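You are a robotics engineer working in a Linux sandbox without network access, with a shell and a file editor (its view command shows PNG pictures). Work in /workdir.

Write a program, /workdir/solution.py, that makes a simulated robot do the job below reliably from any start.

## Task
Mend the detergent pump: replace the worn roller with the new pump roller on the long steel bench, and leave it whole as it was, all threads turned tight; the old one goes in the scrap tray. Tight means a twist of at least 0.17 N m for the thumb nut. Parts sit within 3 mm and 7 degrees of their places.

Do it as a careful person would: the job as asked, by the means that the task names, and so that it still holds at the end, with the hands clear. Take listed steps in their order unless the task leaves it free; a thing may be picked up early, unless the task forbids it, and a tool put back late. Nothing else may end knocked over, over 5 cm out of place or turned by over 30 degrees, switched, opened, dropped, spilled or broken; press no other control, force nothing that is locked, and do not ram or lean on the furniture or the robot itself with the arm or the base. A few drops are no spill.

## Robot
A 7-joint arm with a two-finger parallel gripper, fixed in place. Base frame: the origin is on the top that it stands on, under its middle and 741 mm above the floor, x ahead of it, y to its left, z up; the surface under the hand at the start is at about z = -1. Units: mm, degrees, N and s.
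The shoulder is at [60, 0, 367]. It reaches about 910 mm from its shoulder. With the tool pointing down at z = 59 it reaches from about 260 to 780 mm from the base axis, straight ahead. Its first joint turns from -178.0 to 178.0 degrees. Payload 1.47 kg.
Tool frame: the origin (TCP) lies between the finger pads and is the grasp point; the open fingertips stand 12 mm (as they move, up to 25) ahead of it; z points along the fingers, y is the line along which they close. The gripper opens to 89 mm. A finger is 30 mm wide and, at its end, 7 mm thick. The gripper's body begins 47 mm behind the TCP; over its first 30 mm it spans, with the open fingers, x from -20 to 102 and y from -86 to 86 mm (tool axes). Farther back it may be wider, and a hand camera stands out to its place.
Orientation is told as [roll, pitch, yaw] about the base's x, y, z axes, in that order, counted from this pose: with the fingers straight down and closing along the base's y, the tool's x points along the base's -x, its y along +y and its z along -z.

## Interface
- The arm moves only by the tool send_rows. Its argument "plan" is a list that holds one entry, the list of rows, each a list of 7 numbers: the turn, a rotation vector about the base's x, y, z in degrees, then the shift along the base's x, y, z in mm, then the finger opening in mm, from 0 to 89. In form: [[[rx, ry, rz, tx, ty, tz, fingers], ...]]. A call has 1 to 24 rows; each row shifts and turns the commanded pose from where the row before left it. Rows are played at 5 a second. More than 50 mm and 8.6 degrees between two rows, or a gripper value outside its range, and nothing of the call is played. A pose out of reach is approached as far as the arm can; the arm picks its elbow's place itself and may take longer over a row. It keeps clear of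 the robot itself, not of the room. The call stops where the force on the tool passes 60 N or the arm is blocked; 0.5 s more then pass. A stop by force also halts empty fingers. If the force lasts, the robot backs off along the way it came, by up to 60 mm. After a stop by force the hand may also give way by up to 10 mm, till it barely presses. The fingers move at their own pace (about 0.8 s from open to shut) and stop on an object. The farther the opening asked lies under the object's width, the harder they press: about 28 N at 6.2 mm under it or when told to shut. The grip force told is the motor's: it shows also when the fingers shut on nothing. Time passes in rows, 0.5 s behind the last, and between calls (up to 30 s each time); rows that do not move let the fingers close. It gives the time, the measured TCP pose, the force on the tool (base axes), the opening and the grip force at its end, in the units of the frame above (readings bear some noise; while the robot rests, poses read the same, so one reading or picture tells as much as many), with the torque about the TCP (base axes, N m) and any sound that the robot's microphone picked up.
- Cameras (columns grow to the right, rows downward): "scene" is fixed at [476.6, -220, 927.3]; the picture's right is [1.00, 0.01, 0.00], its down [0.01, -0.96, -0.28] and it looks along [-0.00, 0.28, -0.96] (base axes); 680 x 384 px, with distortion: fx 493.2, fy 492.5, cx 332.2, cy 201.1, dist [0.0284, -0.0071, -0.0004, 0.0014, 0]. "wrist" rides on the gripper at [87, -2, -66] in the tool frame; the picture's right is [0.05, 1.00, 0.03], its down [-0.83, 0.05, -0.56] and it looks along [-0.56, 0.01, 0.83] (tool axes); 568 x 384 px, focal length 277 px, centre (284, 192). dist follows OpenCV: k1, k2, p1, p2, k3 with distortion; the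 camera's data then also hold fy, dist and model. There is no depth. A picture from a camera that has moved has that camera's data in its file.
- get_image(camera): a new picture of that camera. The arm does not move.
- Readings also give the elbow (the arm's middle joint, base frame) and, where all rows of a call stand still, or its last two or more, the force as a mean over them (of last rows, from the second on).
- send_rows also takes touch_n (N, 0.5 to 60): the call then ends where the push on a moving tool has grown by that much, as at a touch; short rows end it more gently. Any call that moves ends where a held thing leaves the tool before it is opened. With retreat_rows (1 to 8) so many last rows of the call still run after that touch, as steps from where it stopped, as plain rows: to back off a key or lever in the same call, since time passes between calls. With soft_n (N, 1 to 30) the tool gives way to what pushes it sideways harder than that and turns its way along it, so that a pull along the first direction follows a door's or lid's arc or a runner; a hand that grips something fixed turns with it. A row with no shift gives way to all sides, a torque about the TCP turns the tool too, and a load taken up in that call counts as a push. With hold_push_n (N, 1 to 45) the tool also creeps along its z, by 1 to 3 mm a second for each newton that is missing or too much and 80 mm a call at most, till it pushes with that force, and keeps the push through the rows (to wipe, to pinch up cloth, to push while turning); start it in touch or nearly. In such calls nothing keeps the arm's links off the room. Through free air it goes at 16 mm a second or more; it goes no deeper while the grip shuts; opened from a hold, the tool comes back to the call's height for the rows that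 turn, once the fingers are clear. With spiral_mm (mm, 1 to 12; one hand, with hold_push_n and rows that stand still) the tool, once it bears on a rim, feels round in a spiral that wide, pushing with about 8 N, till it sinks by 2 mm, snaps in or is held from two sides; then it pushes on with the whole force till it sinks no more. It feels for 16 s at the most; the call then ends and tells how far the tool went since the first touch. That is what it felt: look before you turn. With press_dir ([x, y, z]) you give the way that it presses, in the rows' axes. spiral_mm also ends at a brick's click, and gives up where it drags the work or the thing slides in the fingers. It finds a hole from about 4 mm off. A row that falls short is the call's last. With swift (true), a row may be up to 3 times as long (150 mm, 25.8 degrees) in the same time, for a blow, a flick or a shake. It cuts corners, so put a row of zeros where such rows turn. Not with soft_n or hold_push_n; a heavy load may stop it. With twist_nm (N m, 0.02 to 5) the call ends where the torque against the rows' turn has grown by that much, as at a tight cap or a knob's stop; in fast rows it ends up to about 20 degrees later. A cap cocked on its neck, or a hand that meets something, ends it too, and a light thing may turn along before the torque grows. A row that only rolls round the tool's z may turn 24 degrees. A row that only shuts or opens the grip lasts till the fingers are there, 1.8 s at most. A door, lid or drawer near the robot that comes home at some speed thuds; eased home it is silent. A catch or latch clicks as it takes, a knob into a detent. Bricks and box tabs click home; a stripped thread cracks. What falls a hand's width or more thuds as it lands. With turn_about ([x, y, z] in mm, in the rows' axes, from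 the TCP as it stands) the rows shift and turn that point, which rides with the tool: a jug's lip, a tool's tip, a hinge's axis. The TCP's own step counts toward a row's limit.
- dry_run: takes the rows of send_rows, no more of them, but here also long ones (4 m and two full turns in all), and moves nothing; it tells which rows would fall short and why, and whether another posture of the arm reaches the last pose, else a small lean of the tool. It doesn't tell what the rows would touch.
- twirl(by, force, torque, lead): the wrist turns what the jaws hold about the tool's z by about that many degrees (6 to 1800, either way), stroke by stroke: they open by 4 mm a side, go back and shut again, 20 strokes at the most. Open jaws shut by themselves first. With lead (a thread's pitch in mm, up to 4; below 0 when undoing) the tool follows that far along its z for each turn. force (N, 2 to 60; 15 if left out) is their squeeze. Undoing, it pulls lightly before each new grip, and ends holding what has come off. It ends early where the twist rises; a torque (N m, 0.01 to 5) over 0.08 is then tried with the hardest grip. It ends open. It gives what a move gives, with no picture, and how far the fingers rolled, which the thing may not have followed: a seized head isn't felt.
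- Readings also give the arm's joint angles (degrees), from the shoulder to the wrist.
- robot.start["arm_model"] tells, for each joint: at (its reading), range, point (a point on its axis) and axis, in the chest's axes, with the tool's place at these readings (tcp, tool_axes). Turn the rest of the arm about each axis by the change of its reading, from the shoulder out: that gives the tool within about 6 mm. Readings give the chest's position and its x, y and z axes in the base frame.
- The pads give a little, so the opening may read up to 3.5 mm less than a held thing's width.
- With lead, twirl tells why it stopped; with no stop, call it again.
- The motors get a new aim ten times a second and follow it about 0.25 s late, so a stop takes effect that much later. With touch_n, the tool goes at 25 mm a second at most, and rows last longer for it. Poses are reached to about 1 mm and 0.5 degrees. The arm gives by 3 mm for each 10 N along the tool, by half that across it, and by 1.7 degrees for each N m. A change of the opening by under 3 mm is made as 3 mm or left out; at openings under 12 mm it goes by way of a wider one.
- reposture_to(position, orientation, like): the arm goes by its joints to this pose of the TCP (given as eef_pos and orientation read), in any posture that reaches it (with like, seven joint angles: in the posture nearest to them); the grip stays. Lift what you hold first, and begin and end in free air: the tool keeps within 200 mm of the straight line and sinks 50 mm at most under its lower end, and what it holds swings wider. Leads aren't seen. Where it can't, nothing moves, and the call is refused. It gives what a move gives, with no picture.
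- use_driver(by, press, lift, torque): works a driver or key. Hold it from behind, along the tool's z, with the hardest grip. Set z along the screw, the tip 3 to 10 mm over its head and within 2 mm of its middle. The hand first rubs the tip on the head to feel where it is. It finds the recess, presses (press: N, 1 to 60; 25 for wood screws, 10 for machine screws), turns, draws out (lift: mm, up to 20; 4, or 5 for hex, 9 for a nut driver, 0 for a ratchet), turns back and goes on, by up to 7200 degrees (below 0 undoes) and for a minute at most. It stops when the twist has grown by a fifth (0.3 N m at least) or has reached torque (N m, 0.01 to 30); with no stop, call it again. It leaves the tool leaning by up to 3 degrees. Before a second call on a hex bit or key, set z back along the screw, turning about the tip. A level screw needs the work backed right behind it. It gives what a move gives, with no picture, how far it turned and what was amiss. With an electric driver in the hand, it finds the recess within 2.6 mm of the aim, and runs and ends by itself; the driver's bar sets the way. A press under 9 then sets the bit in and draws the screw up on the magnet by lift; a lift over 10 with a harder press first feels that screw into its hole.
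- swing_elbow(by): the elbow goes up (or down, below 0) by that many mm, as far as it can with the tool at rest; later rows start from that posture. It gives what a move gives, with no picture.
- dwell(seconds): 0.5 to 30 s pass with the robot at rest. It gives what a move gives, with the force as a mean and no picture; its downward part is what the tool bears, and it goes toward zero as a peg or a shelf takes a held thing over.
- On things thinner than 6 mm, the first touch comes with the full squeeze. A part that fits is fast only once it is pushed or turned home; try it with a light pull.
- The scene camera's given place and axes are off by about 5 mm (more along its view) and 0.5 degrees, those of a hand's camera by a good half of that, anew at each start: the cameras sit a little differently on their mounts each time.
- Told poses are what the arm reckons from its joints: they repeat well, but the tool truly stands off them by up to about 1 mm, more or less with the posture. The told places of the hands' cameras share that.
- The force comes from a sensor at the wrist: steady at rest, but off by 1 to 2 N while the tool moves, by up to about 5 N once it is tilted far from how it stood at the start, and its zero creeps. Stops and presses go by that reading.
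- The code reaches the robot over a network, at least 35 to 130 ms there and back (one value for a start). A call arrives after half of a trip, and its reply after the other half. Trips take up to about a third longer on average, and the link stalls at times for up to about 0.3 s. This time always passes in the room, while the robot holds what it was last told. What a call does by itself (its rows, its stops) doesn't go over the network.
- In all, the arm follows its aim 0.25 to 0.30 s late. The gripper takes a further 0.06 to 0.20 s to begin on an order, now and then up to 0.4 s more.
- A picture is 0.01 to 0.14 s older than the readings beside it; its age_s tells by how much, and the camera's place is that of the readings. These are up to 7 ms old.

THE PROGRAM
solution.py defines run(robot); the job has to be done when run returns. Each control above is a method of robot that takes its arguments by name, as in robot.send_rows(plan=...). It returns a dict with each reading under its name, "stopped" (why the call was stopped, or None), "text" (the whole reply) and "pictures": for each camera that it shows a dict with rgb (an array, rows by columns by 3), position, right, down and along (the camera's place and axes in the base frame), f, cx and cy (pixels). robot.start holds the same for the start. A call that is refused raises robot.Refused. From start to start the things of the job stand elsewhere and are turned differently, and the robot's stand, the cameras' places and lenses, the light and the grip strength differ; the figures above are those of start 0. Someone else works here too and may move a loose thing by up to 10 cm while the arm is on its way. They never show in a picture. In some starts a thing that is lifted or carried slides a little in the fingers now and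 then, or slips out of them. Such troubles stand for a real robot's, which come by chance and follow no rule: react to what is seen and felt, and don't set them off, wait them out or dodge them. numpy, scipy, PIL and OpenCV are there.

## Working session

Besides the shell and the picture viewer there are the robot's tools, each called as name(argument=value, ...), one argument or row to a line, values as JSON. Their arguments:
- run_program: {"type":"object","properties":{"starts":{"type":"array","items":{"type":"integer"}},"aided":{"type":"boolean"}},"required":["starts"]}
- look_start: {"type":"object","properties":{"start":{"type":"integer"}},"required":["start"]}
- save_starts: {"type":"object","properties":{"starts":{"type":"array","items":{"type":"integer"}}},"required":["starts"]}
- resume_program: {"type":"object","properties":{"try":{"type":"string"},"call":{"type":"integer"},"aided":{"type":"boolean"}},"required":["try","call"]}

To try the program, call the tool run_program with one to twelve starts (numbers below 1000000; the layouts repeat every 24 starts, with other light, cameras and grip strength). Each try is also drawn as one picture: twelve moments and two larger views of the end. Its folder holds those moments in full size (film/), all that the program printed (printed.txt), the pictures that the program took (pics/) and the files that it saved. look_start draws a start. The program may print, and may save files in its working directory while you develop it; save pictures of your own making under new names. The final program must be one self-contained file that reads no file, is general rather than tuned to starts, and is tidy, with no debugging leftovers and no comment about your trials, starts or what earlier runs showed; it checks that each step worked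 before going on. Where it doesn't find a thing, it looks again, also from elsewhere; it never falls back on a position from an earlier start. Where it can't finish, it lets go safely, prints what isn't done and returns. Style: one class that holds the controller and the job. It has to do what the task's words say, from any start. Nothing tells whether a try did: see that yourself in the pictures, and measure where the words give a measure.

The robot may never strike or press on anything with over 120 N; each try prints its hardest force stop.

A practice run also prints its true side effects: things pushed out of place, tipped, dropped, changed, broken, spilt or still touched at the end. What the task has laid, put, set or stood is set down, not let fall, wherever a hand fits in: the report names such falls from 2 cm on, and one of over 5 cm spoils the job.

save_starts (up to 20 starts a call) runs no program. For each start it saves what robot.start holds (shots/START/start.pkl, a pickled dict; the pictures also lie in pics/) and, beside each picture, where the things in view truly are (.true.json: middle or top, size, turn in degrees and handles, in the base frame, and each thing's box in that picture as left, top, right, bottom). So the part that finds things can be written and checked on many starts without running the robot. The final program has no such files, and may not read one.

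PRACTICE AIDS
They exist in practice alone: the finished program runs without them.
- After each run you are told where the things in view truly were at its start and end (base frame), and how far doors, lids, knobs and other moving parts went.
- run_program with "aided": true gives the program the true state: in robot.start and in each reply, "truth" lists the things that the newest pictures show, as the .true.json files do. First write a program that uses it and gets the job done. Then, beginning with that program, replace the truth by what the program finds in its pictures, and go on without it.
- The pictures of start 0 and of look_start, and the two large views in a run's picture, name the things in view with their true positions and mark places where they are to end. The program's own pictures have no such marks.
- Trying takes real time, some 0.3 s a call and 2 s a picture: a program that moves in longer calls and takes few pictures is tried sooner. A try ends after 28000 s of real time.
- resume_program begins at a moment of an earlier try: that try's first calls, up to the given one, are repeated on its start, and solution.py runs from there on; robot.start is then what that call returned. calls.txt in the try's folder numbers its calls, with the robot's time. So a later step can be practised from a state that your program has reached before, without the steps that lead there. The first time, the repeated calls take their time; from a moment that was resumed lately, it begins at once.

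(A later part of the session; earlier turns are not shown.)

```bash
cd /workdir && cat dev/p8_room.py dev/log.py dev/test_drop.py dev/ed.py
```

```text
    # ------------------------------------------------------------ room to move

    def pump_cells(self, margin):
        x, y, _ = np.moveaxis((self.grid - self.origin) @ rz(self.yaw) / self.scale, 2, 0)
        return (np.abs(x) < BASE_HIGH[0] + margin) & (y < BASE_HIGH[1] + margin) & (y > BASE_LOW[1] - 2 * margin)

    def floor_under(self, place):
        """The height over the bench at which a small thing would come to rest there."""
        x, y, _ = (place - self.origin) @ rz(self.yaw) / self.scale
        if self.cover.where == "pump" and np.hypot(x, y) < COVER_RADIUS:
            return (KNOB_TOP - KNOB_HEIGHT) * self.scale
        if abs(x) < BASE_HIGH[0] and BASE_LOW[1] < y < BASE_HIGH[1]:
            return BASE_HIGH[2] * self.scale
        if self.tray is not None and np.all(np.abs((place - self.tray[0]) @ rz(self.tray[1]))[:2] < TRAY_HALF):
            return TRAY_FLOOR
        return 0.0

    def cells_near(self, place, radius):
        return np.linalg.norm(self.grid[..., :2] - place[:2], axis=2) < radius

    def map_bench(self, views):
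        self.grid = ground_grid(self.origin, 420, CELL, self.origin[2])
        self.relief = relief([corrected(view, self.fix) for view in views], self.grid)
        self.relief[self.pump_cells(12)] = BARE
        self.chart()

    def chart(self, without=()):
        """Works out, for each level, how far each cell is from whatever reaches that high."""
        heights = self.relief.copy()

        def stamp(cells, height):
            heights[cells] = np.maximum(heights[cells], height)

        stamp(self.pump_cells(0), BASE_HIGH[2] * self.scale)
        for x in (NOZZLE_X, -NOZZLE_X):
            stamp(self.cells_near(self.on_pump([x, NOZZLE_Y, 0]), NOZZLE_RADIUS), NOZZLE_TOP)
        for x, radius, top in ((0, COVER_RADIUS, KNOB_TOP - KNOB_HEIGHT), (0, KNOB_RADIUS, KNOB_TOP),
                               (STUD_X, NUT_RADIUS, NUT_TOP), (-STUD_X, NUT_RADIUS, NUT_TOP)):
            if self.cover.where != "pump":
                top = STUD_TOP if x else HUB_TOP
            stamp(self.cells_near(self.on_pump([x, 0, 0]), radius * self.scale), top * self.scale)
        if self.tray is not None:
            across = np.abs((self.grid - self.tray[0]) @ rz(self.tray[1]))[..., :2]
            heights[np.all(across - 10 < TRAY_HALF, 2) & (heights < 80) & ~self.pump_cells(0)] = BARE
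            stamp(np.all(across < TRAY_HALF, 2) & np.any(across + 5 > TRAY_HALF, 2), TRAY_HEIGHT)
        for part in self.parts:
            if (part.where == "bench" or part.spot is not None) and not any(part is other for other in without):
                place, yaw = (part.top, part.yaw) if part.where == "bench" else part.spot
                for x, y, radius in part.discs:
                    stamp(self.cells_near(place + rz(yaw) @ [x, y, 0], radius), place[2] - self.origin[2])
        self.room = []
        for level in LEVELS:
            taken = ndimage.binary_fill_holes(heights >= level) if level > 45 else heights >= level
            taken[0, 0] = True
            self.room.append(CELL * (ndimage.distance_transform_edt(~taken) - ndimage.distance_transform_edt(taken)))
        self.room = np.minimum.accumulate(np.array(self.room)[::-1])[::-1]
        self.heights = heights

    def clearance(self, places, heading, lean=0.0, load=None, opening=None):
        """The room left round the hand, the wrist and a carried part, for each place of the TCP."""
        places, axes = np.atleast_2d(places), tool_axes(heading, lean)
        discs = hand_discs(self.jaws if opening is None else opening)
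        discs[:, :3] = discs[:, :3] @ axes.T
        load = self.held if load is None else load
        if load:
            yaw = heading + (self.twist if load is self.held else 0)
            foot = axes @ self.grip_point(load) - load.height * self.scale * UP
            discs = np.vstack([discs, [(*(foot + rz(yaw) @ [x, y, 0]), r) for x, y, r in load.discs]])
        inward = unit((SHOULDER - places) * [1, 1, 0])[:, None]
        wrist = (wrist_places(places, heading, lean) - places)[:, None] + inward * [[-6], [84]] - np.outer([52, 17], UP)
        points = places[:, None] + np.concatenate([np.tile(discs[:, :3], (len(places), 1, 1)), wrist], 1)
        level = np.clip((points[..., 2] - self.origin[2] - 4 - LEVELS[0]) // 10, 0, len(LEVELS) - 1).astype(int)
        cell = np.clip(np.round((points[..., :2] - self.grid[0, 0, :2]) / CELL), 0, len(self.grid) - 1).astype(int)
        return np.min(self.room[level, cell[..., 1], cell[..., 0]] - [*discs[:, 3], 58, 58], 1)

    def best_pose(self, tops, point, liked, costs=0.0, shunned=(), leans=LEANS, turns=range(-180, 180, 10), **hand):
        """The roomiest way to bring a point of the tool to one of these places: room, place, heading, lean.

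        The tool leans no more than it has to for its reach, or to get by something.
        """
        tops, poses = np.atleast_2d(tops), []
        easy = np.array([self.easy_heading(top) for top in tops])
        for heading in liked + np.array(turns):
            enough = np.full(len(tops), 35.0)
            for lean in leans:
                places = tops - tool_axes(heading, lean) @ point
                usable = (np.abs(wrap(heading - easy)) < WRIST_RANGE) & reaches(places, heading, lean)
                if usable.any():
                    room = np.minimum(self.clearance(places, heading, lean, **hand), enough)
                    merit = np.minimum(room, 12) + 0.3 * room - costs - 1e3 * ~usable
                    merit -= 0.03 * abs(wrap(heading - liked)) + 0.25 * abs(lean)
                    merit -= sum(12 for other in shunned if abs(wrap(heading - other, 180)) < 25)
                    best = merit.argmax()
                    poses.append((merit[best], room[best], tops[best], heading, lean))
                    enough[usable] = 2.0
        if not poses:
            raise RuntimeError("a place is out of reach")
        _, *pose = max(poses, key=lambda pose: pose[0])
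        log('pose room', pose[0], rz(-self.yaw) @ (pose[1] - self.origin), wrap(pose[2] - self.yaw), pose[3])
        return pose

    def free_arc(self, place):
        """The widest range of headings through which the hand can turn there."""
        headings = self.easy_heading(place) + np.arange(-129, 130, 6)
        room = np.array([self.clearance(place + 35 * UP, heading)[0] for heading in headings])
        runs = ndimage.label(room >= min(12, np.percentile(room, 50)))[0]
        arc = headings[runs == np.bincount(runs)[1:].argmax() + 1]
        log('arc', arc[-1] - arc[0], room.min())
        return arc[0], arc[-1]

    def travel(self, place, heading, lean=0.0):
        """Goes to a pose by the lowest way that is clear: up, across and down."""
        place = np.array(place, float)
        if abs(self.reading["joint angles"][2]) > 45:
            self.fly(self.aim, self.heading)
        turn, stages = self.turn_to(place, heading), np.linspace(0, 1, 25)
        for height in np.arange(max(self.aim[2], place[2]), HIGH + 80, 8.0):
            way = [np.append(self.aim[:2] + t * (place - self.aim)[:2], height) for t in stages]
            if height > HIGH or all(self.clearance(point, self.heading + t * turn, self.lean + t * (lean - self.lean)) > 8
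                                    for point, t in zip(way, stages)):
                break
        if height > self.aim[2] + 1:
            self.go(way[0] if reaches(way[0], self.heading, self.lean, 10) else within_reach(way[0]))
        self.go(way[-1] if reaches(way[-1], heading, lean, 10) else within_reach(way[-1]), heading, lean)
        if np.linalg.norm(place - self.aim) > 1:
            self.go(place)

    def free_spots(self, part):
        """Places on the bench for a part's top, and their costs: near the pump and away from other parts is best."""
        self.chart([part])
        tops = ground_grid(self.origin, 240, 8.0, self.origin[2] + part.height * self.scale).reshape(-1, 3)
        tops = tops[[apart(top, self.origin) < 240 and apart(within_reach(top), top) < 0.1 for top in tops]]
        costs = 0.1 * np.linalg.norm((tops - self.origin)[:, :2], axis=1)
        for other in self.parts:
            if other.where == "bench":
                gap = np.linalg.norm((tops - other.top)[:, :2], axis=1) - max(*part.discs[:, 2], *other.discs[:, 2])
                costs += 0.3 * np.maximum(60 - gap, 0)
        return tops, costs

    def reserve(self, part):
        """Picks a free spot of the bench where a part can wait."""
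        tops, costs = self.free_spots(part)
        tilt, twist = (self.tilt, self.twist) if part is self.held else (0.0, 0.0)
        _, top, heading, _ = self.best_pose(tops, self.grip_point(part), self.yaw - twist * bool(part.period), costs,
                                            leans=[tilt], load=part, opening=self.gape(part))
        part.spot = top, heading + twist


def log(*a):
    f = lambda v: np.round(v, 2).tolist() if isinstance(v, (np.ndarray, float, np.floating)) else v
    for name in ('log.txt', 'trace.txt'):
        with open(name, 'a') as o:
            print(*[f(v) for v in a], f'@{CALLS[0]}', file=o)


CALLS = [0]


def trace(j, part, options):
    CALLS[0] += 1
    r = j.reading
    with open('trace.txt', 'a') as o:
        if part is None:
            print(CALLS[0], 'pic', r['eef_pos'], r['orientation'], r['opening'], file=o)
        else:
            print(CALLS[0], f"t{r['time']:.0f} n{len(part)}", np.round(part[:, 2:6].sum(0), 1).tolist(), round(part[-1, 6]), options or '', '>',
                  r['eef_pos'], 'e', np.round(j.position - j.aim - part[:, 3:6].sum(0), 1).tolist(), 'o', r['orientation'], 'F', r['wrist_force'], 'T', r['ft_torque'][2],
                  'g', r['opening'], 'j', [round(a) for a in r['joint angles']], (r['stopped'] or '')[:70], file=o)


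def things(reply):
    t = reply.get('truth', [])
    return t['things'] if isinstance(t, dict) else t


def log_truth(j, reply):
    if j.held:
        near = [x for x in things(reply) if j.held.name.split()[-1] in x['name'] and x.get('centre') and np.linalg.norm(j.position - x['centre']) < 70]
        for x in near[:1]:
            log('  true hold', x['name'], j.axes.T @ (x['centre'] - j.position), 'tilt', x.get('tilt'), 'lean', round(j.lean), 'turn', [round(wrap(v - j.heading)) for k, v in x.items() if 'turn' in k or 'yaw' in k])


def log_lost(j, part):
    t = things(j.robot.get_image(camera='scene'))
    trace(j, None, None)
    t = t + things(j.robot.get_image(camera='wrist'))
    trace(j, None, None)
    log('truth', sorted({(x['name'], tuple(x.get('centre') or ()), x.get('tilt')) for x in t if part and part.name.split()[-1] == x['name'].split()[-1]}))


def where(j, part):
    t = things(j.robot.get_image(camera='scene')); trace(j, None, None)
    t = t + things(j.robot.get_image(camera='wrist')); trace(j, None, None)
    name = {'new roller': 'pump roller', 'cover': 'pump cover', 'retainer': 'roller retainer'}.get(part.name, part.name)
    out = set()
    for x in t:
        if x['name'] == name and x.get('centre'):
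            p = rz(-j.yaw) @ (x['centre'] - j.origin)
            if name == 'pump roller' and any(apart(p, pin_place(a, 0)) < 6 and (part.seat is None or apart(p, part.seat) > 8) for a in PIN_ANGLES): continue
            out.add((tuple(int(v) for v in p), x.get('tilt'), round(wrap(x['yaw'] - j.yaw))))
    return sorted(out)


def run(robot):
    j = PumpRepair(robot)
    rng = np.random.default_rng(int(abs(robot.start['eef_pos'][0] * 10)))
    j.survey()
    j.new.seat = pin_place(90, ROLLER_TOP)
    for part, count in ((j.nuts[0], 5), (j.new, 4)):
        if part.where == 'pump':
            j.set_aside(part)
        home = part.top.copy()
        if part is j.new:
            home = np.append(j.cover.spot[0][:2], home[2]); j.cover.spot = None
        for k in range(count):
            j.take(part)
            j.fly(home, azimuth(home))
            try:
                j.travel(home + rng.uniform(90, 170) * UP, azimuth(home) + rng.uniform(-130, 130), rng.uniform(25, 50))
            except RuntimeError as e:
                log('TEST travel', str(e))
            j.note_release('lost')
            j.play(j.rest(8))
            j.go(lean=0.0)
            log('DROP', part.name, where(j, part))
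            trouble = j.persist(j.locate, part)
            log('AFTER', trouble, part.where, where(j, part))
            if trouble:
                break
    j.withdraw()
def sub(name,old,new,count=1):
    import glob
    p=glob.glob(f'/workdir/dev/{name}_*.py')[0]; s=open(p).read()
    assert old in s,(name,old); assert count!=1 or s.count(old)==1,(name,old,s.count(old))
    open(p,'w').write(s.replace(old,new))
def redo(name,func,new):
    import glob,re
    p=glob.glob(f'/workdir/dev/{name}_*.py')[0]; s=open(p).read()
    m=re.search(r'^( *)def '+func+r'\(',s,re.M); ind=len(m.group(1)); rest=s[m.end():]
    e=re.search(r'\n+(?=^ {0,%d}\S)'%ind,rest,re.M); end=m.end()+(e.start() if e else len(rest.rstrip('\n')))
    open(p,'w').write(s[:m.start()]+new.strip('\n')+s[end:])
```

```bash
cd /workdir && sed -n 1,330p dev/p9_job.py
```

```text
    # ------------------------------------------------------------ finding loose things

    def see_tray(self, views, centre):
        for place in colour_spots(views, "red", np.append(centre[:2], self.origin[2] + 20), 330, 42)[:2]:
            def scene(x):
                top = np.append(x[:2], self.origin[2] + TRAY_HEIGHT)
                return [(view, placed(tray_outline, view, top, rz(x[2]), x[3])) for view in views[::-3]]

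            fits = [fit(scene, [*place[:2], yaw, 1], [8, 8, 15, 0.02], (9, 6, 3, 2)) for yaw in range(0, 180, 30)]
            x, shares = max(fits, key=lambda found: sum(found[1]))
            log('tray', x, np.array(shares))
            if agreed(shares) > 0.6:
                self.tray = np.append(x[:2], self.origin[2] + TRAY_FLOOR), x[2]
                self.chart()
                return True
        return False

    def fit_part(self, part, views, top, spans, askew=False):
        """Fits a part near a place: how well the pictures bear it out, its top and its yaw."""
        def scene(x):
            axes = rotation([*x[4:], 0]) @ rz(x[3])
            return [(view, placed(part.outline, view, x[:3], axes, self.scale)) for view in views]

        loose = 10 if askew else 1e-3
        spread = [5, 5, loose, max(part.period / 40, 1e-3), loose, loose]
        turns = part.period * np.arange(-0.5, 0.5, 1 / 24) if part.period else [0]
        x, shares = max((fit(scene, [*top, part.yaw + turn, 0, 0], spread, spans) for turn in turns),
                        key=lambda found: sum(found[1]))
        return agreed(shares), x[:3], x[3]

    def occupied(self, part, place):
        """Whether some other part is known to be there."""
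        tops = [other.top if other.where == "bench" else self.on_pump(other.seat) for other in self.parts
                if other is not part and (other.where == "bench" or other.where == "pump" and other.seat is not None)]
        pins = [pin_place(angle, ROLLER_TOP) for angle in PIN_ANGLES]
        tops += [self.on_pump(pin) for pin in pins if part.seat is None or apart(pin, part.seat) > 1]
        return any(np.linalg.norm(top - place) < 12 for top in tops)

    def see_part(self, part, views, centre, half):
        """Searches the pictures for a part that stands or lies on the bench or on the pump."""
        found = [(0.0,)]
        for level in (0.0, BASE_HIGH[2], KNOB_TOP - KNOB_HEIGHT)[:3 if part.falls else 1]:
            middle = np.append(centre[:2], self.origin[2] + (level + part.height) * self.scale)
            for spot in colour_spots(views, part.colour, middle, half, part.radius)[:12]:
                foot = np.append(spot[:2], self.origin[2] + self.floor_under(spot))
                if found[0][0] > 0.8 or abs(self.floor_under(spot) - level) > 10 or self.occupied(part, spot):
                    continue
                found += [(*self.fit_part(pose, views, foot + pose.height * self.scale * UP, (5, 3, 2)), pose)
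                          for pose in (part, *part.falls)]
                log('see', part.name, level, spot, [round(f[0], 2) for f in found[-1 - len(part.falls):]])
                found.sort(key=lambda trial: -trial[0])
        if found[0][0] < 0.65:
            return False
        _, part.top, part.yaw, part.fall = found[0]
        part.where = "bench" if part.fall is part else "toppled"
        log('seen', part.name, part.where, part.top, part.yaw)
        self.relief[self.cells_near(part.top, part.radius + 12) & (self.relief < 60)] = BARE
        self.chart()
        return True

    def search(self, seen, centre, name):
        """Looks round a place from above, from ever more sides, until seen(views) holds."""
        views = []
        for turn, distance in ((0, -30), (70, 0), (-70, 0), (-130, 120), (-50, 150), (50, 150), (130, 120)):
            heading = azimuth(centre) + turn
            self.fly(centre + rz(heading) @ [distance, 0, 0], heading)
            views.append(self.look())
            if (len(views) > 1 and seen(views[-2:])) or (len(views) > 2 and seen(views[-4:])):
                return
        raise RuntimeError(f"the {name} was not found")

    def on_seat(self, part):
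        """Looks whether a part is on its seat."""
        view = self.over_seat(part)
        home = self.on_pump(part.seat + part.proud * UP)
        share, top, yaw = self.fit_part(part, [view], home, (5, 3, 2))
        log('in place', part.name, share, top - home, yaw - self.yaw)
        return share > 0.5 and apart(top, home) < 2.5 and not (part.period and abs(wrap(yaw - self.yaw, part.period)) > 5)

    def locate(self, part):
        """Finds a part that is lost, on its seat if it was last near it, and stands it up if it has toppled."""
        for _ in range(5):
            if part.where not in ("lost", "toppled"):
                return
            centre = self.origin if part.top is None else part.top
            if apart(centre, self.on_pump(part.seat)) < 12 and self.on_seat(part):
                part.where = "pump"
                return
            self.search(lambda views: self.see_part(part, views, centre, 280), centre, part.name)
            if part.where == "toppled":
                self.turn_up(part)
        raise RuntimeError(f"the {part.name} could not be stood up")

    def find_worn_seat(self):
        """Tells the worn roller from the white ones by its colour."""
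        for heading in (0, -50, 50):
            self.travel(self.on_pump(rz(heading) @ [-35, 0, NUT_TOP + 35]), self.yaw + heading)
            view = self.look()
            if not self.follow_pump(view):
                self.find_pump()
                continue
            seats = [pin_place(angle, ROLLER_TOP) for angle in PIN_ANGLES]
            rings = [rim(self.on_pump(seat), 6.8, LIGHT, 0)[:, :3] for seat in seats]
            blues = np.array([np.median(sample(view["rgb"], project(view, ring))[:, 2]) for ring in rings])
            if blues.min() < 0.6 * np.median(blues):
                self.worn.seat = self.new.seat = seats[blues.argmin()]
                return
        raise RuntimeError("no roller looks worn")

    # ------------------------------------------------------------ taking a part

    def grip_point(self, part):
        """Where a gripped part's top lies in the tool frame."""
        return np.array([0.0, 0.0, fingertip(2 * part.radius) - part.depth * self.scale])

    def gape(self, part):
        return 2 * part.radius * self.scale + 11

    def holds(self, part):
        return abs(self.reading["opening"] - 2 * part.radius * self.scale) < 4.0

    def held_top(self):
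        return self.position + self.axes @ self.offset

    def grip(self, part):
        self.play(self.rest(1, 0.0))
        if not self.holds(part):
            part.where = "lost"
            self.play(self.rest(1, self.gape(part)))
            raise RuntimeError(f"the fingers did not close on the {part.name}")

    def over_seat(self, part, heading=None):
        """Hovers over a part's seat, clear of the studs, and looks where the pump is."""
        hang = part.height * self.scale + self.offset[2] + 18 if self.held else 37
        for _ in range(2):
            above = self.on_pump([*part.seat[:2], max(STUD_TOP, part.seat[2] + part.proud)]) + hang * UP
            self.travel(above, self.yaw if heading is None else heading, self.tilt if self.held else 0.0)
            view = self.look()
            if self.follow_pump(view):
                return view
            self.find_pump()
            self.chart()
        raise RuntimeError("the pump could not be made out")

    def plan_grasp(self, part):
        """The heading and lean at which to take a part off the bench; the cover is moved if it is in the way."""
        def pose(*without):
            self.chart([part, *without])
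            return self.best_pose(part.top, self.grip_point(part), part.yaw if part.period else self.yaw,
                                  shunned=part.tried, opening=self.gape(part))

        room, _, *grasp = pose()
        if room < 0 and self.cover.where == "bench" and pose(self.cover)[0] > room + 3:
            self.take(self.cover)
            self.park(self.cover)
            room, _, *grasp = pose()
        self.chart([part])
        return grasp

    def over_part(self, part):
        """Hovers over a part on the bench, turned so that the hand has room; true if it is still there."""
        heading, lean = self.plan_grasp(part)
        self.jaws = self.gape(part) + 16
        hovers = part.top - tool_axes(heading, lean) @ self.grip_point(part) + np.outer(np.arange(26, 110, 8), UP)
        self.travel(hovers[np.minimum(self.clearance(hovers, heading, lean), 4).argmax()], heading, lean)
        share, top, yaw = self.fit_part(part, [self.look()], part.top, (9, 5, 3, 2), part.where == "astray")
        log('over', part.name, share, top - part.top, yaw - part.yaw)
        if share < 0.5:
            part.where = "lost"
            return False
        part.top, part.yaw = top, yaw
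        part.tried.append(heading)
        return True

    def close_in(self, part):
        """Brings the open fingers round a part."""
        for _ in range(3):
            self.locate(part)
            if part.where == "pump":
                self.jaws = self.gape(part) + 16
                self.over_seat(part)
                part.top, part.yaw = self.on_pump(part.seat + part.proud * UP), self.yaw
            elif not self.over_part(part):
                continue
            self.play(self.rest(1, self.gape(part)))
            self.approach(self.grip_point(part), part.top, (17, 5, 0))
            return
        raise RuntimeError(f"the {part.name} could not be made out")

    def note_grip(self, part):
        self.held, part.where, part.proud, part.spot, part.tried = part, "hand", 0.0, None, []
        self.offset = self.axes.T @ (part.top - self.position) * [1, 0, 1]
        self.tilt, self.twist = self.lean, part.yaw - self.heading
        self.chart()
        self.check_grip(self.look())

    def check_grip(self, view):
        """Sees how the held part sits in the fingers, where it may have slid; true if that is clear."""
        def scene(x):
            axes = self.axes @ tool_axes(0, x[3]).T @ rz(x[4])
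            return [(view, placed(self.held.outline, view, self.position + self.axes @ x[:3], axes, self.scale))]

        if not self.holds(self.held):
            raise RuntimeError(f"the {self.held.name} is no longer held")
        guess = np.array([*self.offset, self.tilt, self.twist])
        spread = np.array([2, 1, 1e-3, 1e-3, 3 if self.held.period else 1e-3])
        x, (share,) = fit(scene, guess, spread, (5, 3, 2))
        slid, (other,) = max((fit(scene, guess + [0, 0, drop, tilt, 0], spread + [2, 0, 4, 6, 0], (10, 6, 3, 2))
                              for drop in (0, 3, 6, 9, -3) for tilt in (0, -8, 8, -18, 18)), key=lambda found: found[1])
        log('grip', self.held.name, guess[:4], share, x - guess, other, slid - guess)
        shifted = share <= 0.5 or slid[2] > guess[2] + 0.8 or np.abs(slid - guess)[3:].max() > 4
        if shifted and other > share + (0.02 if abs(x[0] - guess[0]) > 1.5 else 0.15):
            x, share = slid, other
            log('SLID')
        if share > 0.5:
            self.offset, self.tilt, self.twist = x[:3], x[3], x[4]
        return share > 0.5

    def take(self, part):
        self.close_in(part)
        self.grip(part)
        lift = {"pump": part.entry + 5, "bench": 10, "astray": 55}[part.where]
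        self.note_grip(part)
        if self.play(self.line(lift * UP, 2.5), touch_n=30.0):
            raise RuntimeError(f"the {part.name} did not come up")

    # ------------------------------------------------------------ standing a toppled part up

    def pinch_point(self, part, lean, height):
        """Where, in the tool frame, a leaning hand pinches a spot that high without its fingers touching the floor."""
        down = -tool_axes(0, lean)[2]
        point = np.array([0.0, 0.0, fingertip(2 * part.radius) - 5])
        overhang = np.max((finger_blocks(2 * part.radius)[0] - point) @ down)
        return point + max(overhang - height, 0) * down

    def plan_turn(self, part, middle):
        """The heading and lean at which to pinch a toppled part, and the lean at which to let it go."""
        plans = []
        for turn, lean, release in ((0, LEAN_BACK, LEAN_OUT), (180, LEAN_OUT, LEAN_BACK), (0, 0, 0), (180, 0, 0)):
            try:
                room, _, heading, _ = self.best_pose(
                    middle, self.pinch_point(part, lean, part.fall.middle), part.yaw + turn, leans=[lean],
                    turns=range(0, 360, part.fall.period or 30), opening=self.gape(part))
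            except RuntimeError:
                continue
            merit = min(room, 4) + 6 * (lean != release) - 8 * part.tried.count(turn + lean)
            plans.append((merit, turn + lean, heading, lean, release))
        if not plans:
            raise RuntimeError(f"the {part.name} is out of reach")
        _, way, *plan = max(plans, key=lambda option: option[0])
        part.tried.append(way)
        return plan

    def turn_up(self, part):
        """Gives a toppled part a quarter turn by leaning the hand over; lacking room, it moves it to a free spot."""
        fall, part.spot = part.fall, None
        self.chart()
        heading, lean, release = self.plan_turn(part, part.top - (fall.height - fall.middle) * UP)
        point = self.pinch_point(part, lean, fall.middle)
        self.jaws = self.gape(part) + 16
        self.travel(part.top + 42 * UP - tool_axes(heading, lean) @ point, heading, lean)
        share, top, yaw = self.fit_part(fall, [self.look()], part.top, (9, 5, 3, 2))
        log('turn up', heading, lean, release, point, share, top - part.top, yaw - part.yaw)
        if share < 0.5 or (fall.period and abs(wrap(yaw - part.yaw, 180)) > 20):
            return
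        self.play(self.rest(1, self.gape(part)))
        self.approach(point, top - (fall.height - fall.middle) * UP, (24, 8, 0))
        self.grip(part)
        self.rise(self.aim[2] + 45)
        spots, costs = self.free_spots(part)
        _, part.top, heading, _ = self.best_pose(spots, point, azimuth(self.origin), 0.3 * costs, leans=[release],
                                                 turns=range(-90, 91, 15), opening=self.gape(part))
        self.travel(part.top + 42 * UP - tool_axes(heading, release) @ point, heading, release)
        if not (self.lower(30, step=4.6) or self.lower(30)):
            raise RuntimeError(f"the {part.name} found nothing to stand on")
        self.play(self.line(1.5 * UP, 2.0) + self.rest(1, self.gape(part)))
        self.go(self.aim + 45 * UP, step=12.0)
        self.travel(self.aim, heading)
        part.tried = []

    # ------------------------------------------------------------ putting a part

    def height_over(self, top):
        """How high over that place the held part's top is."""
        if self.held_top()[2] > top[2] + 1.0 or not self.holds(self.held):
            self.check_grip(self.look())
        log('seat', self.held.name, self.held_top() - top)
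        return self.held_top()[2] - top[2]

    def note_release(self, where):
        part, self.held = self.held, None
        part.where, part.top, part.yaw, part.spot = where, self.held_top(), self.heading + self.twist, None
        self.play(self.rest(1, self.gape(part)))
        self.chart()

    def let_go(self, where):
        self.note_release(where)
        self.go(self.aim + 32 * UP, step=12.0)

    def set_down(self, top, heading, lean):
        """Lowers the held part until it bears on something; tells how high over that place its top is then."""
        self.travel(top + 42 * UP - tool_axes(heading, lean) @ self.offset, heading, lean)
        if not (self.lower(32, step=4.6) or self.lower(22)):
            raise RuntimeError(f"the {self.held.name} found nothing to stand on")
        return self.height_over(top)

    def park(self, part):
        self.reserve(part)
        top, yaw = part.spot
        if self.set_down(top, yaw - self.twist, self.tilt) > 3.5 and self.check_grip(self.look()):
            if abs(self.tilt - self.lean) < 3:
                self.relief[self.cells_near(top, 20)] = 30
            raise RuntimeError(f"the {part.name} did not come to stand")
        self.let_go("bench")

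    def look_at_tray(self):
        """Looks into the scrap tray, after finding it anew if it is not where it was."""
        for _ in range(4):
            if self.tray is None:
                self.search(lambda views: self.see_tray(views, self.origin), self.origin, "scrap tray")
            middle = self.tray[0]
            place = within_reach(middle + rz(azimuth(middle)) @ [-50, 0, 190])
            self.travel(place, self.best_pose(place, 0 * UP, azimuth(middle), leans=[0])[2])
            view = self.look()
            if not self.see_tray([view], middle):
                self.tray = None
            elif apart(self.tray[0], middle) < 5:
                return view
        raise RuntimeError("the scrap tray could not be made out")
```

```bash
cd /workdir && sed -n 331,800p dev/p9_job.py
```

```text
    def in_tray(self, part):
        view = self.look_at_tray()
        log('in tray', [spot - self.tray[0] for spot in colour_spots([view], part.colour, self.tray[0] + 15 * UP, 36, part.radius)])
        return bool(colour_spots([view], part.colour, self.tray[0] + 15 * UP, 36, part.radius))

    def offer(self, part):
        """Lowers the held part over its seat, the way round it was, until it bears on something."""
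        home, entry = self.on_pump(part.seat), part.entry * self.scale

        def ease(heading):
            strain = abs(wrap(heading - self.easy_heading(home))) > WRIST_RANGE
            return min(self.clearance(home + 70 * UP, heading, self.tilt, load=False)[0], 8) - 100 * strain

        turns = np.arange(0, 360, part.period) - self.twist if part.period else (0, -30, 30, -60, 60)
        if not self.check_grip(self.over_seat(part, max((self.yaw + turn for turn in turns), key=ease))):
            raise RuntimeError(f"the {part.name} could not be made out in the fingers")
        askew = wrap(bearing(self.axes[:, 1]) + 90 + self.twist - self.yaw, part.period) if part.period else 0.0
        self.go(heading=self.heading - askew, lean=self.tilt)
        self.approach(self.offset, self.on_pump(part.seat), (entry + 14, entry + 8, entry + 5))
        self.lower(entry + 10)

    def feel_top(self, part):
        """Touches a part on the pump with shut fingers; true if it is down on its seat."""
        self.play(self.rest(1, 0.0))
        top = self.on_pump(part.seat)
        self.go(top + (fingertip(0) + part.entry + 6) * UP, lean=0.0)
        self.lower(part.entry + 12)
        height = self.position[2] - fingertip(0) - top[2]
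        log('top', part.name, height)
        self.go(self.aim + 25 * UP, step=12.0)
        return -3.5 < height < 1.2

    # ------------------------------------------------------------ the thumb nuts

    def follow_nut(self, nut):
        """Shifts the pump's place so that the gripped nut lies midway between the fingers."""
        across = self.axes[:, 1] * [1, 1, 0]
        self.origin = self.origin + across * (across @ (self.position - self.on_pump(nut.seat)))

    def regrip(self, nut, heading):
        """Opens, swings back to that heading and grips the nut again, true to its stud."""
        def miss():
            return self.on_pump(nut.seat) + nut.proud * UP - self.position - self.axes @ self.grip_point(nut)

        if self.holds(nut):
            self.follow_nut(nut)
        self.jaws = self.gape(nut) - 2
        if self.play(self.rest() + self.roll(self.turn_to(self.aim, heading), (miss() + self.position - self.aim)[2])):
            raise RuntimeError("the hand could not swing back")
        if np.linalg.norm(miss()) > 0.8:
            self.go(self.aim + 0.8 * miss(), lean=0.0)
        self.grip(nut)
        self.follow_nut(nut)

    def unscrew(self, nut):
        """Turns a nut until a light pull takes it off. The first stroke presses the pump down to hold it."""
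        self.close_in(nut)
        low, high = self.free_arc(self.aim)
        for stroke in range(int(360 * (THREAD / PITCH + 5) / (high - low))):
            self.regrip(nut, low)
            rise = min(PITCH * (high - low) / 360, THREAD + 0.8 - nut.proud)
            rows = self.roll(high - low, rise) if stroke else (
                self.line(-PRESS * UP, 2.0) + self.roll(40, step=8.0) + self.roll(high - low - 40, PRESS + rise))
            if self.play(rows):
                raise RuntimeError("a thumb nut does not turn")
            nut.proud += rise
            if nut.proud > THREAD - 2.0 and not self.tug(7):
                log('off after', stroke + 1, nut.proud)
                nut.top = self.position + self.axes @ self.grip_point(nut)
                self.note_grip(nut)
                return
        raise RuntimeError("a thumb nut does not come off")

    def start_thread(self, nut):
        """Sets the held nut on its stud and turns it until its thread holds it against a light pull."""
        if abs(self.tilt) > 3:
            self.park(nut)
            self.take(nut)
        self.offer(nut)
        for attempt in range(3):
            log('seat', nut.name, self.held_top() - self.on_pump(nut.seat))
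            if attempt == 2:
                self.feel_in()
            self.play(self.roll(-40, -0.6, 20.0))
            if self.tug(4):
                self.follow_nut(nut)
                nut.proud = THREAD - 0.5
                self.let_go("pump")
                return
            self.play(self.roll(40))
            self.lower(16)
        raise RuntimeError("a thumb nut did not catch its thread")

    def tighten(self, nut, heading):
        """Turns a nut on slowly, pressing the pump down; true once it resists with the twist TIGHT."""
        self.regrip(nut, heading)
        self.play(self.line(-PRESS * UP, 2.0) + self.rest(2))
        twists = [0.0]
        while len(twists) < 16 and np.mean(twists[-2:]) < TIGHT:
            self.play(self.roll(-3.0, step=1.5))
            twists.append(self.reading["ft_torque"][2])
        log('tighten', np.array(twists), self.reading['wrist_force'])
        self.play(self.line(PRESS * UP, 4.0))
        return np.mean(twists[-2:]) >= TIGHT

    def run_down(self, nut):
        """Turns a nut down its thread, slowly where its seat is near, and tightens it."""
        self.close_in(nut)
        low, high = self.free_arc(self.aim)
        for stroke in range(int(360 * (THREAD / PITCH + 5) / (high - low))):
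            self.regrip(nut, high)
            feed = min(PITCH * (high - low) / 360, nut.proud)
            nut.proud -= feed
            press, step = (PRESS, 11.0) if nut.proud < 1.1 else (0.7, 23.5)
            self.play(self.line(-press * UP, 2.0))
            if self.play(self.roll(low - high, -feed, step), twist_nm=0.08):
                log('twist stop after', (stroke + 1) * (high - low) + self.turn_to(self.aim, low))
                if self.tighten(nut, (high + low) / 2 + 25):
                    self.play(self.rest(1, self.gape(nut)))
                    self.go(self.aim + 25 * UP, step=12.0)
                    return
        raise RuntimeError("a thumb nut does not get tight")

    # ------------------------------------------------------------ the job's steps

    def set_aside(self, part):
        self.locate(part)
        if part.where != "bench":
            (self.unscrew if part.where == "pump" and part.name == "thumb nut" else self.take)(part)
            self.park(part)

    def scrap(self, part):
        if part.where not in ("lost", "tray") or not self.in_tray(part):
            self.take(part)
            self.look_at_tray()
            tops = ground_grid(self.tray[0], 7, 7, self.tray[0][2] + part.height * self.scale).reshape(-1, 3)
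            if self.set_down(*self.best_pose(tops, self.offset, azimuth(tops[0]), opening=self.gape(part))[1:]) > 12:
                raise RuntimeError(f"the {part.name} did not get down into the tray")
            self.let_go("lost")
            if not self.in_tray(part):
                raise RuntimeError(f"the {part.name} does not show in the tray")
        part.where = "tray"

    def refit(self, part):
        self.take(part)
        self.offer(part)
        home = self.on_pump(part.seat)
        if self.height_over(home) > 1.5:
            self.lower(part.entry + 10, touch=7.0)
        if self.height_over(home) > 1.5:
            self.feel_in()
            if self.height_over(home) > 2.5:
                raise RuntimeError(f"the {part.name} did not go into its place")
            self.origin = self.origin + (self.held_top() - home) * [1, 1, 0]
        self.let_go("pump")
        if not self.on_seat(part) or (part.period and not self.feel_top(part)):
            raise RuntimeError(f"the {part.name} is not in its place")

    def fasten(self, nut):
        self.locate(nut)
        if nut.where != "pump":
            self.take(nut)
            self.start_thread(nut)
        self.run_down(nut)
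        if not self.feel_top(nut):
            raise RuntimeError("a thumb nut is not down on the cover")
        nut.proud = 0.0

    def recover(self):
        """Gets the hand empty and clear after a mishap, and notes a part that has left it."""
        self.play(self.rest(2))
        part = self.held
        if part and not self.holds(part):
            self.note_release("lost")
        elif not part and not self.jaws:
            self.play(self.rest(1, min(self.reading["opening"] + 10, 89)))
        if self.play(self.line(35 * UP, 2.5), touch_n=5.0) and self.held and self.holds(part):
            part.proud = min(self.held_top()[2] - self.on_pump(part.seat)[2], part.entry)
            self.let_go("pump")
        log_lost(self, part)
        if self.held:
            self.park(part)

    def persist(self, step, *parts):
        """Does a step, starting it afresh after each mishap; tells the last one if it never works."""
        trouble = None
        for _ in range(TRIES):
            try:
                if trouble:
                    self.recover()
                step(*parts)
                return None
            except (RuntimeError, self.robot.Refused) as mishap:
                trouble = str(mishap)
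                log('MISHAP', step.__name__, trouble[:110], self.position, self.reading['opening'])
        return trouble

    def withdraw(self):
        if self.held:
            raise RuntimeError(f"the {self.held.name} is still held")
        self.fly(self.aim, self.heading)

    def run(self):
        first, second = self.nuts
        steps = [("find the pump", self.survey),
                 ("take off the first thumb nut", self.set_aside, first),
                 ("take off the second thumb nut", self.set_aside, second),
                 ("take off the cover", self.set_aside, self.cover),
                 ("take off the retainer", self.set_aside, self.retainer),
                 ("find the worn roller", self.find_worn_seat),
                 ("put the worn roller in the scrap tray", self.scrap, self.worn),
                 ("fit the new roller", self.refit, self.new),
                 ("refit the retainer", self.refit, self.retainer),
                 ("refit the cover", self.refit, self.cover),
                 ("fasten the second thumb nut", self.fasten, second),
                 ("fasten the first thumb nut", self.fasten, first)]
        for done, (_, *step) in enumerate(steps):
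            trouble = self.persist(*step)
            if trouble:
                print(f"Stopped, as {trouble}. Not done: {', '.join(left[0] for left in steps[done:])}.")
                self.persist(self.recover)
                break
        trouble = self.persist(self.withdraw)
        if trouble:
            print(f"The hand is not clear, as {trouble}.")


def run(robot):
    PumpRepair(robot).run()
```

```bash
cd /workdir && cat dev/p1_camera.py dev/p3_models.py dev/p7_pump.py
```

```text
# ---------------------------------------------------------------- geometry and cameras

def rz(deg):
    c, s = np.cos(np.radians(deg)), np.sin(np.radians(deg))
    return np.array([[c, -s, 0.0], [s, c, 0.0], [0.0, 0.0, 1.0]])


def rotation(vector):
    return Rot.from_rotvec(np.asarray(vector, float), degrees=True).as_matrix()


def wrap(deg, period=360.0):
    return (deg + period / 2) % period - period / 2


def ramp(value, low, high):
    return np.clip((value - low) / (high - low), 0, 1)


def bearing(v):
    return float(np.degrees(np.arctan2(v[1], v[0])))


def unit(v):
    return v / np.maximum(np.linalg.norm(v, axis=-1, keepdims=True), 1e-9)


def apart(a, b):
    """Distance between two points as seen from above."""
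    return float(np.hypot(a[0] - b[0], a[1] - b[1]))


def tool_axes(heading, lean=0.0):
    """The camera's side of the tool faces the heading; lean swings the fingers that way."""
    return rz(heading + 180) @ FINGERS_DOWN @ rotation([0, lean, 0])


def azimuth(place):
    return bearing(place - SHOULDER)


def within_reach(place):
    """The nearest place at that height where the arm can easily hold the tool upright."""
    farthest = np.sqrt(WRIST_SPAN ** 2 - (place[2] + WRIST_BEHIND - SHOULDER[2]) ** 2) + WRIST_INWARD
    radius = np.clip(apart(place, SHOULDER), NEAREST, farthest)
    swing = np.clip(azimuth(place), -WIDEST_SWING, WIDEST_SWING)
    return SHOULDER + rz(swing) @ [radius, 0, place[2] - SHOULDER[2]]


def wrist_places(places, heading, lean):
    fingers = tool_axes(heading, lean)[:, 2]
    flange = places - WRIST_BEHIND * fingers - SHOULDER
    return SHOULDER + flange - WRIST_INWARD * unit(flange - np.multiply.outer(flange @ fingers, fingers))


def reaches(places, heading, lean, stretch=1.0):
    span = np.linalg.norm(wrist_places(places, heading, lean) - SHOULDER, axis=-1)
    return (span > WRIST_FOLDED) & (span <= WRIST_SPAN + stretch)


def make_view(picture, fix=None):
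    """A picture with its camera and the channels in which edges are sought."""
    rgb = cv2.GaussianBlur(np.asarray(picture["rgb"], np.float32), (0, 0), 0.6)
    axes = np.array([picture["right"], picture["down"], picture["along"]], float)
    view = {
        "rgb": rgb,
        "channels": np.dstack([rgb.mean(2), rgb[..., 2] - rgb[..., 0]]),
        "told": (np.array(picture["position"], float), axes),
        "focal": np.array([picture["f"], picture.get("fy", picture["f"])], float),
        "centre": np.array([picture["cx"], picture["cy"]], float) - 0.5,
        "dist": picture.get("dist"),
        "hidden": np.zeros(rgb.shape[:2], np.uint8),
    }
    return corrected(view, np.zeros(6) if fix is None else fix)


def corrected(view, fix):
    """The view with its camera shifted by fix[:3] and turned by fix[3:], in camera axes."""
    eye, axes = view["told"]
    return dict(view, eye=eye + axes.T @ fix[:3], axes=rotation(fix[3:]) @ axes)


def project(view, points):
    q = (np.asarray(points, float) - view["eye"]) @ view["axes"].T
    xy = np.clip(q[..., :2] / np.maximum(q[..., 2:], 1e-3), -2.0, 2.0)
    if view["dist"] is not None:
        k1, k2, p1, p2, k3 = view["dist"]
        x, y = xy[..., 0], xy[..., 1]
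        r2 = np.minimum(x * x + y * y, 1.5)
        gain = 1 + r2 * (k1 + r2 * (k2 + r2 * k3))
        xy = np.stack([x * gain + 2 * p1 * x * y + p2 * (r2 + 2 * x * x),
                       y * gain + 2 * p2 * x * y + p1 * (r2 + 2 * y * y)], -1)
    return xy * view["focal"] + view["centre"]


def sample(image, pixels, outside=0.0):
    flat = np.asarray(pixels, np.float32).reshape(-1, 2)
    grid = np.pad(flat, ((0, -len(flat) % 1024), (0, 0))).reshape(-1, 1024, 2)
    values = cv2.remap(image, grid, None, cv2.INTER_LINEAR, borderValue=(outside,) * 4)
    return values.reshape(-1, *image.shape[2:])[:len(flat)].reshape(pixels.shape[:-1] + image.shape[2:])


def in_sight(view, pixels, border=3):
    size = np.array(view["rgb"].shape[1::-1])
    inside = np.all((pixels > border) & (pixels < size - 1 - border), -1)
    return inside & (sample(view["hidden"], pixels) == 0)


def hide(view, blocks):
    """The view with what lies behind these blocks, each given by its corners, marked as hidden."""
    mask = view["hidden"].copy()
    for corners in blocks:
        cv2.fillConvexPoly(mask, cv2.convexHull(np.round(project(view, corners)).astype(np.int32)), 255)
    return dict(view, hidden=mask)


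def ground_grid(centre, half, step, z):
    ticks = np.arange(-half, half + step / 2, step)
    x, y = np.meshgrid(centre[0] + ticks, centre[1] + ticks)
    return np.dstack([x, y, np.full(x.shape, float(z))])



# ---------------------------------------------------------------- the things' outlines
# A loose part has its origin in the middle of its top face.

def moved(model, origin):
    def outline(eye):
        rows = model(eye - origin)
        rows[:, :3] += origin
        return rows
    return outline


def pin_place(angle, z):
    return rz(angle) @ np.array([PIN_CIRCLE, 0.0, z])


def base_outline(eye):
    rows = slab(BASE_LOW, BASE_HIGH, 4.2, eye, BLUE, 1)
    rows[rows[:, 2] < 8, 11] = 0
    return np.vstack([rows, rim(WELL_TOP * UP, WELL_RADIUS, BLUE, -1)])


def posts_outline(eye):
    return np.vstack([flanks(np.array([x, 0, POST_TOP - 2]), POST_RADIUS, 42, eye, LIGHT, -1, 8)
                      for x in (-STUD_X, STUD_X)])


def nut_outline(eye):
    return np.vstack([drum(NUT_RADIUS, NUT_HEAD, 0.95, eye, LIGHT, -1), rim(0 * UP, NUT_BORE, LIGHT, -1, 16)])


def knob_outline(eye):
    return drum(KNOB_RADIUS, KNOB_HEIGHT - 1, 0.0, eye, LIGHT, -1)


def cover_outline(eye):
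    rows = [knob_outline(eye), rim(-KNOB_HEIGHT * UP, COVER_RADIUS, FAINT, 0)]
    for x in (-STUD_X, STUD_X):
        middle = np.array([x, 0.0, -KNOB_HEIGHT])
        ear = rim(middle, EAR_RADIUS, FAINT, 0)
        ear[:, 11] = np.hypot(ear[:, 0], ear[:, 1]) > COVER_RADIUS + 5
        hole = rim(middle, EAR_BORE, FAINT, 0, 16)
        rows += [ear, hole]
    return np.vstack(rows)


def retainer_outline(eye):
    rows = [drum(HUB_RADIUS, HUB_HEIGHT, 0.8, eye, BLUE, -1, foot=False)]
    for angle in PIN_ANGLES:
        middle = pin_place(angle, -HUB_HEIGHT)
        ring = rim(middle, EYE_RADIUS, BLUE, -1, 24)
        ring[:, 11] = ring[:, 6:8] @ unit(middle[:2]) > -0.7
        near = np.sum((eye - ring[:, :3]) * ring[:, 6:9], 1) > 0
        ring[near, 2] -= 2.65
        rows += [ring, rim(middle, EYE_BORE, BLUE, 1, 12)]
    return np.vstack(rows)


def roller_outline(eye):
    return np.vstack([drum(ROLLER_RADIUS, ROLLER_HEIGHT - 1.3, 0.1, eye, LIGHT, 0),
                      rim(0 * UP, ROLLER_BORE, LIGHT, -1, 16)])


def upturned_nut_outline(eye):
    step = NUT_HEIGHT - NUT_HEAD
    head = moved(lambda at: drum(NUT_RADIUS, NUT_HEAD, 0.95, at, LIGHT, -1), -step * UP)
    return np.vstack([head(eye), drum(NUT_COLLAR, step, 0.5, eye, FAINT, 0), rim(0 * UP, NUT_BORE, LIGHT, -1, 16)])


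def lying_outline(drums, polarity):
    """Cylinders (radius, from x, to x) on their sides; the ends of all but the first are free only towards -x."""
    axes = rotation([0, 90, 0])

    def outline(eye):
        eye, rows = axes.T @ eye, []
        for index, (radius, low, high) in enumerate(drums):
            rows.append(flanks(high * UP, radius, high - low, eye, LIGHT, polarity, int((high - low) / 2)))
            for end, way in ((low, -1), (high, 1))[:1 if index else 2]:
                ring = rim((end - 0.3 * way) * UP, radius - 0.5, LIGHT, polarity)
                ring[:, 11] = (np.sum((eye - ring[:, :3]) * ring[:, 6:9], 1) > 0) != (way * (eye[2] - end) > 0)
                ring[:, 8] = way
                rows.append(ring)
        rows = np.vstack(rows)
        rows[:, :9] = (rows[:, :9].reshape(-1, 3) @ axes.T).reshape(-1, 9)
        return rows
    return outline


def tray_outline(eye):
    rows = []
    for turn in range(4):
        outward, along = rz(90 * turn).T[:2]
        places = TRAY_HALF[turn % 2] * outward + np.outer(np.linspace(-30, 30, 14), along)
        rows.append(edge_rows(places, along, outward, BLUE, -1, (eye - places) @ outward < 0.25 * eye[2]))
    return np.vstack(rows)


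def fingertip(opening):
    """How far the fingertips stand ahead of the TCP."""
    return float(np.interp(opening, (0, 18, 30, 45, 65, 89), (24.3, 24.9, 24.6, 23.2, 19.5, 12.0)))


def finger_blocks(opening):
    """The corners of the fingers and their knuckles, in the tool frame."""
    tip, inner = fingertip(opening), opening / 2
    blocks = (((15.5, inner, inner + 8, tip + 1), (15.5, inner, inner + 15, tip - 45)),
              ((16, inner + 8, inner + 26, tip - 38), (20, 14, inner + 45, -70)))
    return np.array([[(sx * x, side * y, z) for x, *ys, z in block for y in ys for sx in (-1, 1)]
                     for block in blocks for side in (-1, 1)])


def hand_discs(opening):
    """The hand's underside as level discs: x, y, z in the tool frame, and radius."""
    half, tip = opening / 2, fingertip(opening)
    finger = np.array([(-8, half + 3, tip, 8), (8, half + 3, tip, 8), (0, half + 2, 0, 16),
                       (0, half + 18, -15, 18), (0, half + 26, -45, 22)])
    body = [(0, 0, -47, 28), (0, 0, -75, 45), (0, 0, -130, 52), (-38, 0, -88, 22),
            (45, 0, -50, 22), (85, 0, -47, 24), (108, 0, -60, 24)]
    return np.vstack([finger, finger * [1, -1, 1, 1], body])


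def make_fall(outline, height, middle, period):
    """A way in which a toppled part lies: the heights of its outline's origin and of the place to grip."""
    return SimpleNamespace(outline=outline, height=height, middle=middle, period=period, yaw=0.0)


def make_part(name, outline, colour, radius, height, seat, entry, depth=13.0, period=0, discs=(), falls=()):
    """A loose part. It is gripped that deep, and meets its pins at the height entry over its seat.

    where is "pump" (proud of its seat by that much), "hand", "bench", "tray", "astray", "toppled" or "lost".
    """
    return SimpleNamespace(
        name=name, outline=outline, colour=colour, radius=radius, height=height, seat=seat, entry=entry,
        depth=depth, period=period, discs=np.array([(0, 0, radius), *discs], float), falls=falls,
        where="pump", proud=0.0, top=None, yaw=0.0, fall=None, spot=None, tried=[])


def make_nut(x):
    half = NUT_HEAD / 2
    lying = lying_outline([(NUT_RADIUS, -half, half), (NUT_COLLAR, half - NUT_HEIGHT, -half)], -1)
    falls = make_fall(lying, NUT_RADIUS, NUT_RADIUS, 360), make_fall(upturned_nut_outline, NUT_HEIGHT, half, 0)
    return make_part("thumb nut", nut_outline, "black", NUT_RADIUS, NUT_HEIGHT, np.array([x, 0, NUT_TOP]),
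                     STUD_TOP + NUT_HEIGHT - NUT_TOP, falls=falls)


def make_roller(name, colour):
    lying = lying_outline([(ROLLER_RADIUS, -ROLLER_HEIGHT / 2, ROLLER_HEIGHT / 2)], 0)
    return make_part(name, roller_outline, colour, ROLLER_RADIUS, ROLLER_HEIGHT, None,
                     PIN_TOP + ROLLER_HEIGHT - ROLLER_TOP, falls=[make_fall(lying, ROLLER_RADIUS, ROLLER_RADIUS, 180)])


def make_cover():
    return make_part("cover", cover_outline, "black", KNOB_RADIUS, COVER_HEIGHT, KNOB_TOP * UP, STUD_TOP - POST_TOP,
                     period=180, discs=[(0, 0, COVER_RADIUS), (STUD_X, 0, EAR_RADIUS), (-STUD_X, 0, EAR_RADIUS)])


def make_retainer():
    eyes = [(*pin_place(angle, 0)[:2], EYE_RADIUS) for angle in PIN_ANGLES]
    return make_part("retainer", retainer_outline, "orange", HUB_RADIUS, RETAINER_HEIGHT, HUB_TOP * UP,
                     PIN_TOP - ROLLER_TOP, depth=10.0, period=120, discs=eyes)

    # ------------------------------------------------------------ the pump

    def on_pump(self, point):
        return self.origin + self.scale * rz(self.yaw) @ np.asarray(point, float)

    def pump_models(self):
        """Outlines of the pump and of the parts that show on it now."""
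        models = [base_outline]
        models += [moved(nut_outline, nut.seat + nut.proud * UP) for nut in self.nuts if nut.where == "pump"]
        if self.cover.where == "pump":
            return models + [moved(knob_outline, self.cover.seat)]
        if self.retainer.where == "pump":
            return models + [posts_outline, moved(retainer_outline, self.retainer.seat)]
        seats = [pin_place(angle, ROLLER_TOP) for angle in PIN_ANGLES]
        return models + [posts_outline] + [moved(roller_outline, seat) for seat in seats
                                           if "pump" in (self.worn.where, self.new.where)
                                           or apart(seat, self.worn.seat) > 1]

    def fit_pump(self, view, spans=(6, 4, 2, 2)):
        """Fits the pump near where it was: how well the picture bears it out, its origin, yaw and size."""
        def scene(x):
            return [(view, np.vstack([placed(model, view, x[:3], rz(x[3]), x[4]) for model in models]))]

        if self.held:
            view = hide(view, [np.vstack([rim(self.held_top() - drop * UP, self.held.radius + 1, LIGHT, 0)[:, :3]
                                          for drop in (0, min(self.held.height, ROLLER_HEIGHT))])])
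        models, known = self.pump_models(), self.room is not None
        spread = [10, 10, 0.01, 5, 1e-4] if known else [10, 10, 5, 5, 0.03]
        x, (share,) = fit(scene, [*self.origin, self.yaw, self.scale], spread, spans)
        log('pump', share, x[:2], x[3])
        return share, x[:3], x[3], x[4]

    def follow_pump(self, view):
        share, *pose = max(self.fit_pump(view), self.fit_pump(view, (20, 14, 8, 4, 2, 2)), key=lambda found: found[0])
        if share > 0.45:
            self.origin, self.yaw, self.scale = pose
        return share > 0.45

    def calibrate(self, views, spans, knob_top=None):
        """Fits the closed pump's place and size and the hand camera's mounting error."""
        def scene(x):
            models = [base_outline, moved(knob_outline, self.cover.seat),
                      *(moved(nut_outline, nut.seat + proud * UP) for nut, proud in zip(self.nuts, x[5:7]))]
            return [(view, placed(model, view, x[:3] - x[4] * KNOB_TOP * UP, rz(x[3]), x[4]))
                    for view in (corrected(v, x[7:]) for v in views) for model in models]

        guess = np.array([*self.on_pump(KNOB_TOP * UP), self.yaw, self.scale, 0.7, 0.7, *self.fix])
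        prior = np.array([*guess[:2], BENCH_GUESS + KNOB_TOP, self.yaw, 1.0, 0.7, 0.7, *np.zeros(6)])
        spread = np.array([10, 10, 6, 5, 0.03, 0.8, 0.8, 2, 2, 4, 0.3, 0.3, 0.3])
        if knob_top is not None:
            guess[7:10] += views[0]["axes"] @ UP * (knob_top - guess[2])
            guess[2], prior[2], spread[2] = knob_top, knob_top, 0.01
        x, shares = fit(scene, guess, spread, spans, prior)
        log('views', np.reshape(shares, (len(views), -1)).mean(1))
        if np.mean(shares) < 0.62:
            raise RuntimeError("the pictures of the pump do not agree")
        self.origin, self.yaw, self.scale, self.fix = x[:3] - x[4] * KNOB_TOP * UP, x[3], x[4], x[7:]
        self.nuts[0].proud, self.nuts[1].proud = x[5:7]
        log('closed', float(np.mean(shares)), self.origin, self.yaw, str(round(self.scale, 4)), self.fix, x[5:7])

    def spot_pump(self, place):
        """Looks at a place from above; true if the pump is there."""
        self.fly(place, azimuth(place))
        view, before, trials = self.look(), (self.origin, self.yaw), []
        for _, origin, yaw in pump_candidates(view, self.aim, 330)[:2]:
            for flip in (0, 180):
                self.origin = origin if before[0] is None else np.append(origin[:2], before[0][2])
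                self.yaw = yaw + flip
                trials.append(self.fit_pump(view, (10, 8, 5, 3, 2)))
        self.origin, self.yaw = before
        share, *pose = max(trials, key=lambda trial: trial[0], default=(0,))
        if share > 0.5:
            self.origin, self.yaw, self.scale = pose
        return share > 0.5

    def find_pump(self):
        for swing in (0, 40, 80, -40, -80):
            places = [origin for _, origin, _ in pump_candidates(self.overview(), (0, 0), 800)[:2]]
            if any(self.spot_pump(place) for place in places + [rz(swing) @ [600, 0, 0]]):
                return
        raise RuntimeError("the pump was not found")

    def survey(self):
        """Measures the pump from all sides and by touch, and maps what stands around it."""
        self.jaws, self.room = 89.0, None
        self.find_pump()
        far, near, middle = [], [], self.on_pump([0, -60, 0])
        for turn, distance in ((-20, 0), (-70, 20), (-135, 40), (-130, 170), (-95, 160), (-55, 170), (-15, 150),
                               (25, 160), (65, 150), (105, 130), (135, 150), (125, -20), (70, -20)):
            heading = azimuth(middle) + turn
            self.fly(middle + rz(heading) @ [distance, 0, 0], heading, SURVEY_HEIGHT)
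            far.append(self.look())
        self.calibrate(far[::2], (6, 4, 2))
        self.map_bench(far)
        above = self.on_pump((NUT_TOP + 45) * UP)
        for heading in np.linspace(*self.free_arc(above), 4)[::-1]:
            self.travel(above, heading)
            near.append(self.look())
        self.calibrate(near + far[::4], (6, 4, 2))
        self.jaws = 0.0
        self.go(self.on_pump(KNOB_TOP * UP) + 42 * UP, self.yaw)
        if not self.lower(34, 2.5, 1.5):
            raise RuntimeError("the cover's knob was not felt where it was seen")
        knob_top = self.position[2] - fingertip(0)
        self.rise(self.aim[2] + 30)
        self.calibrate(near + far[::4], (3, 2, 2), knob_top)
        far = [corrected(view, self.fix) for view in far]
        self.see_tray(far, self.origin)
        self.see_part(self.new, far, self.origin, 330)
        for part in (self.cover, self.retainer, *self.nuts):
            self.reserve(part)
        self.chart()
        np.savez_compressed('map.npz', h=self.heights, yaw=self.yaw)
```

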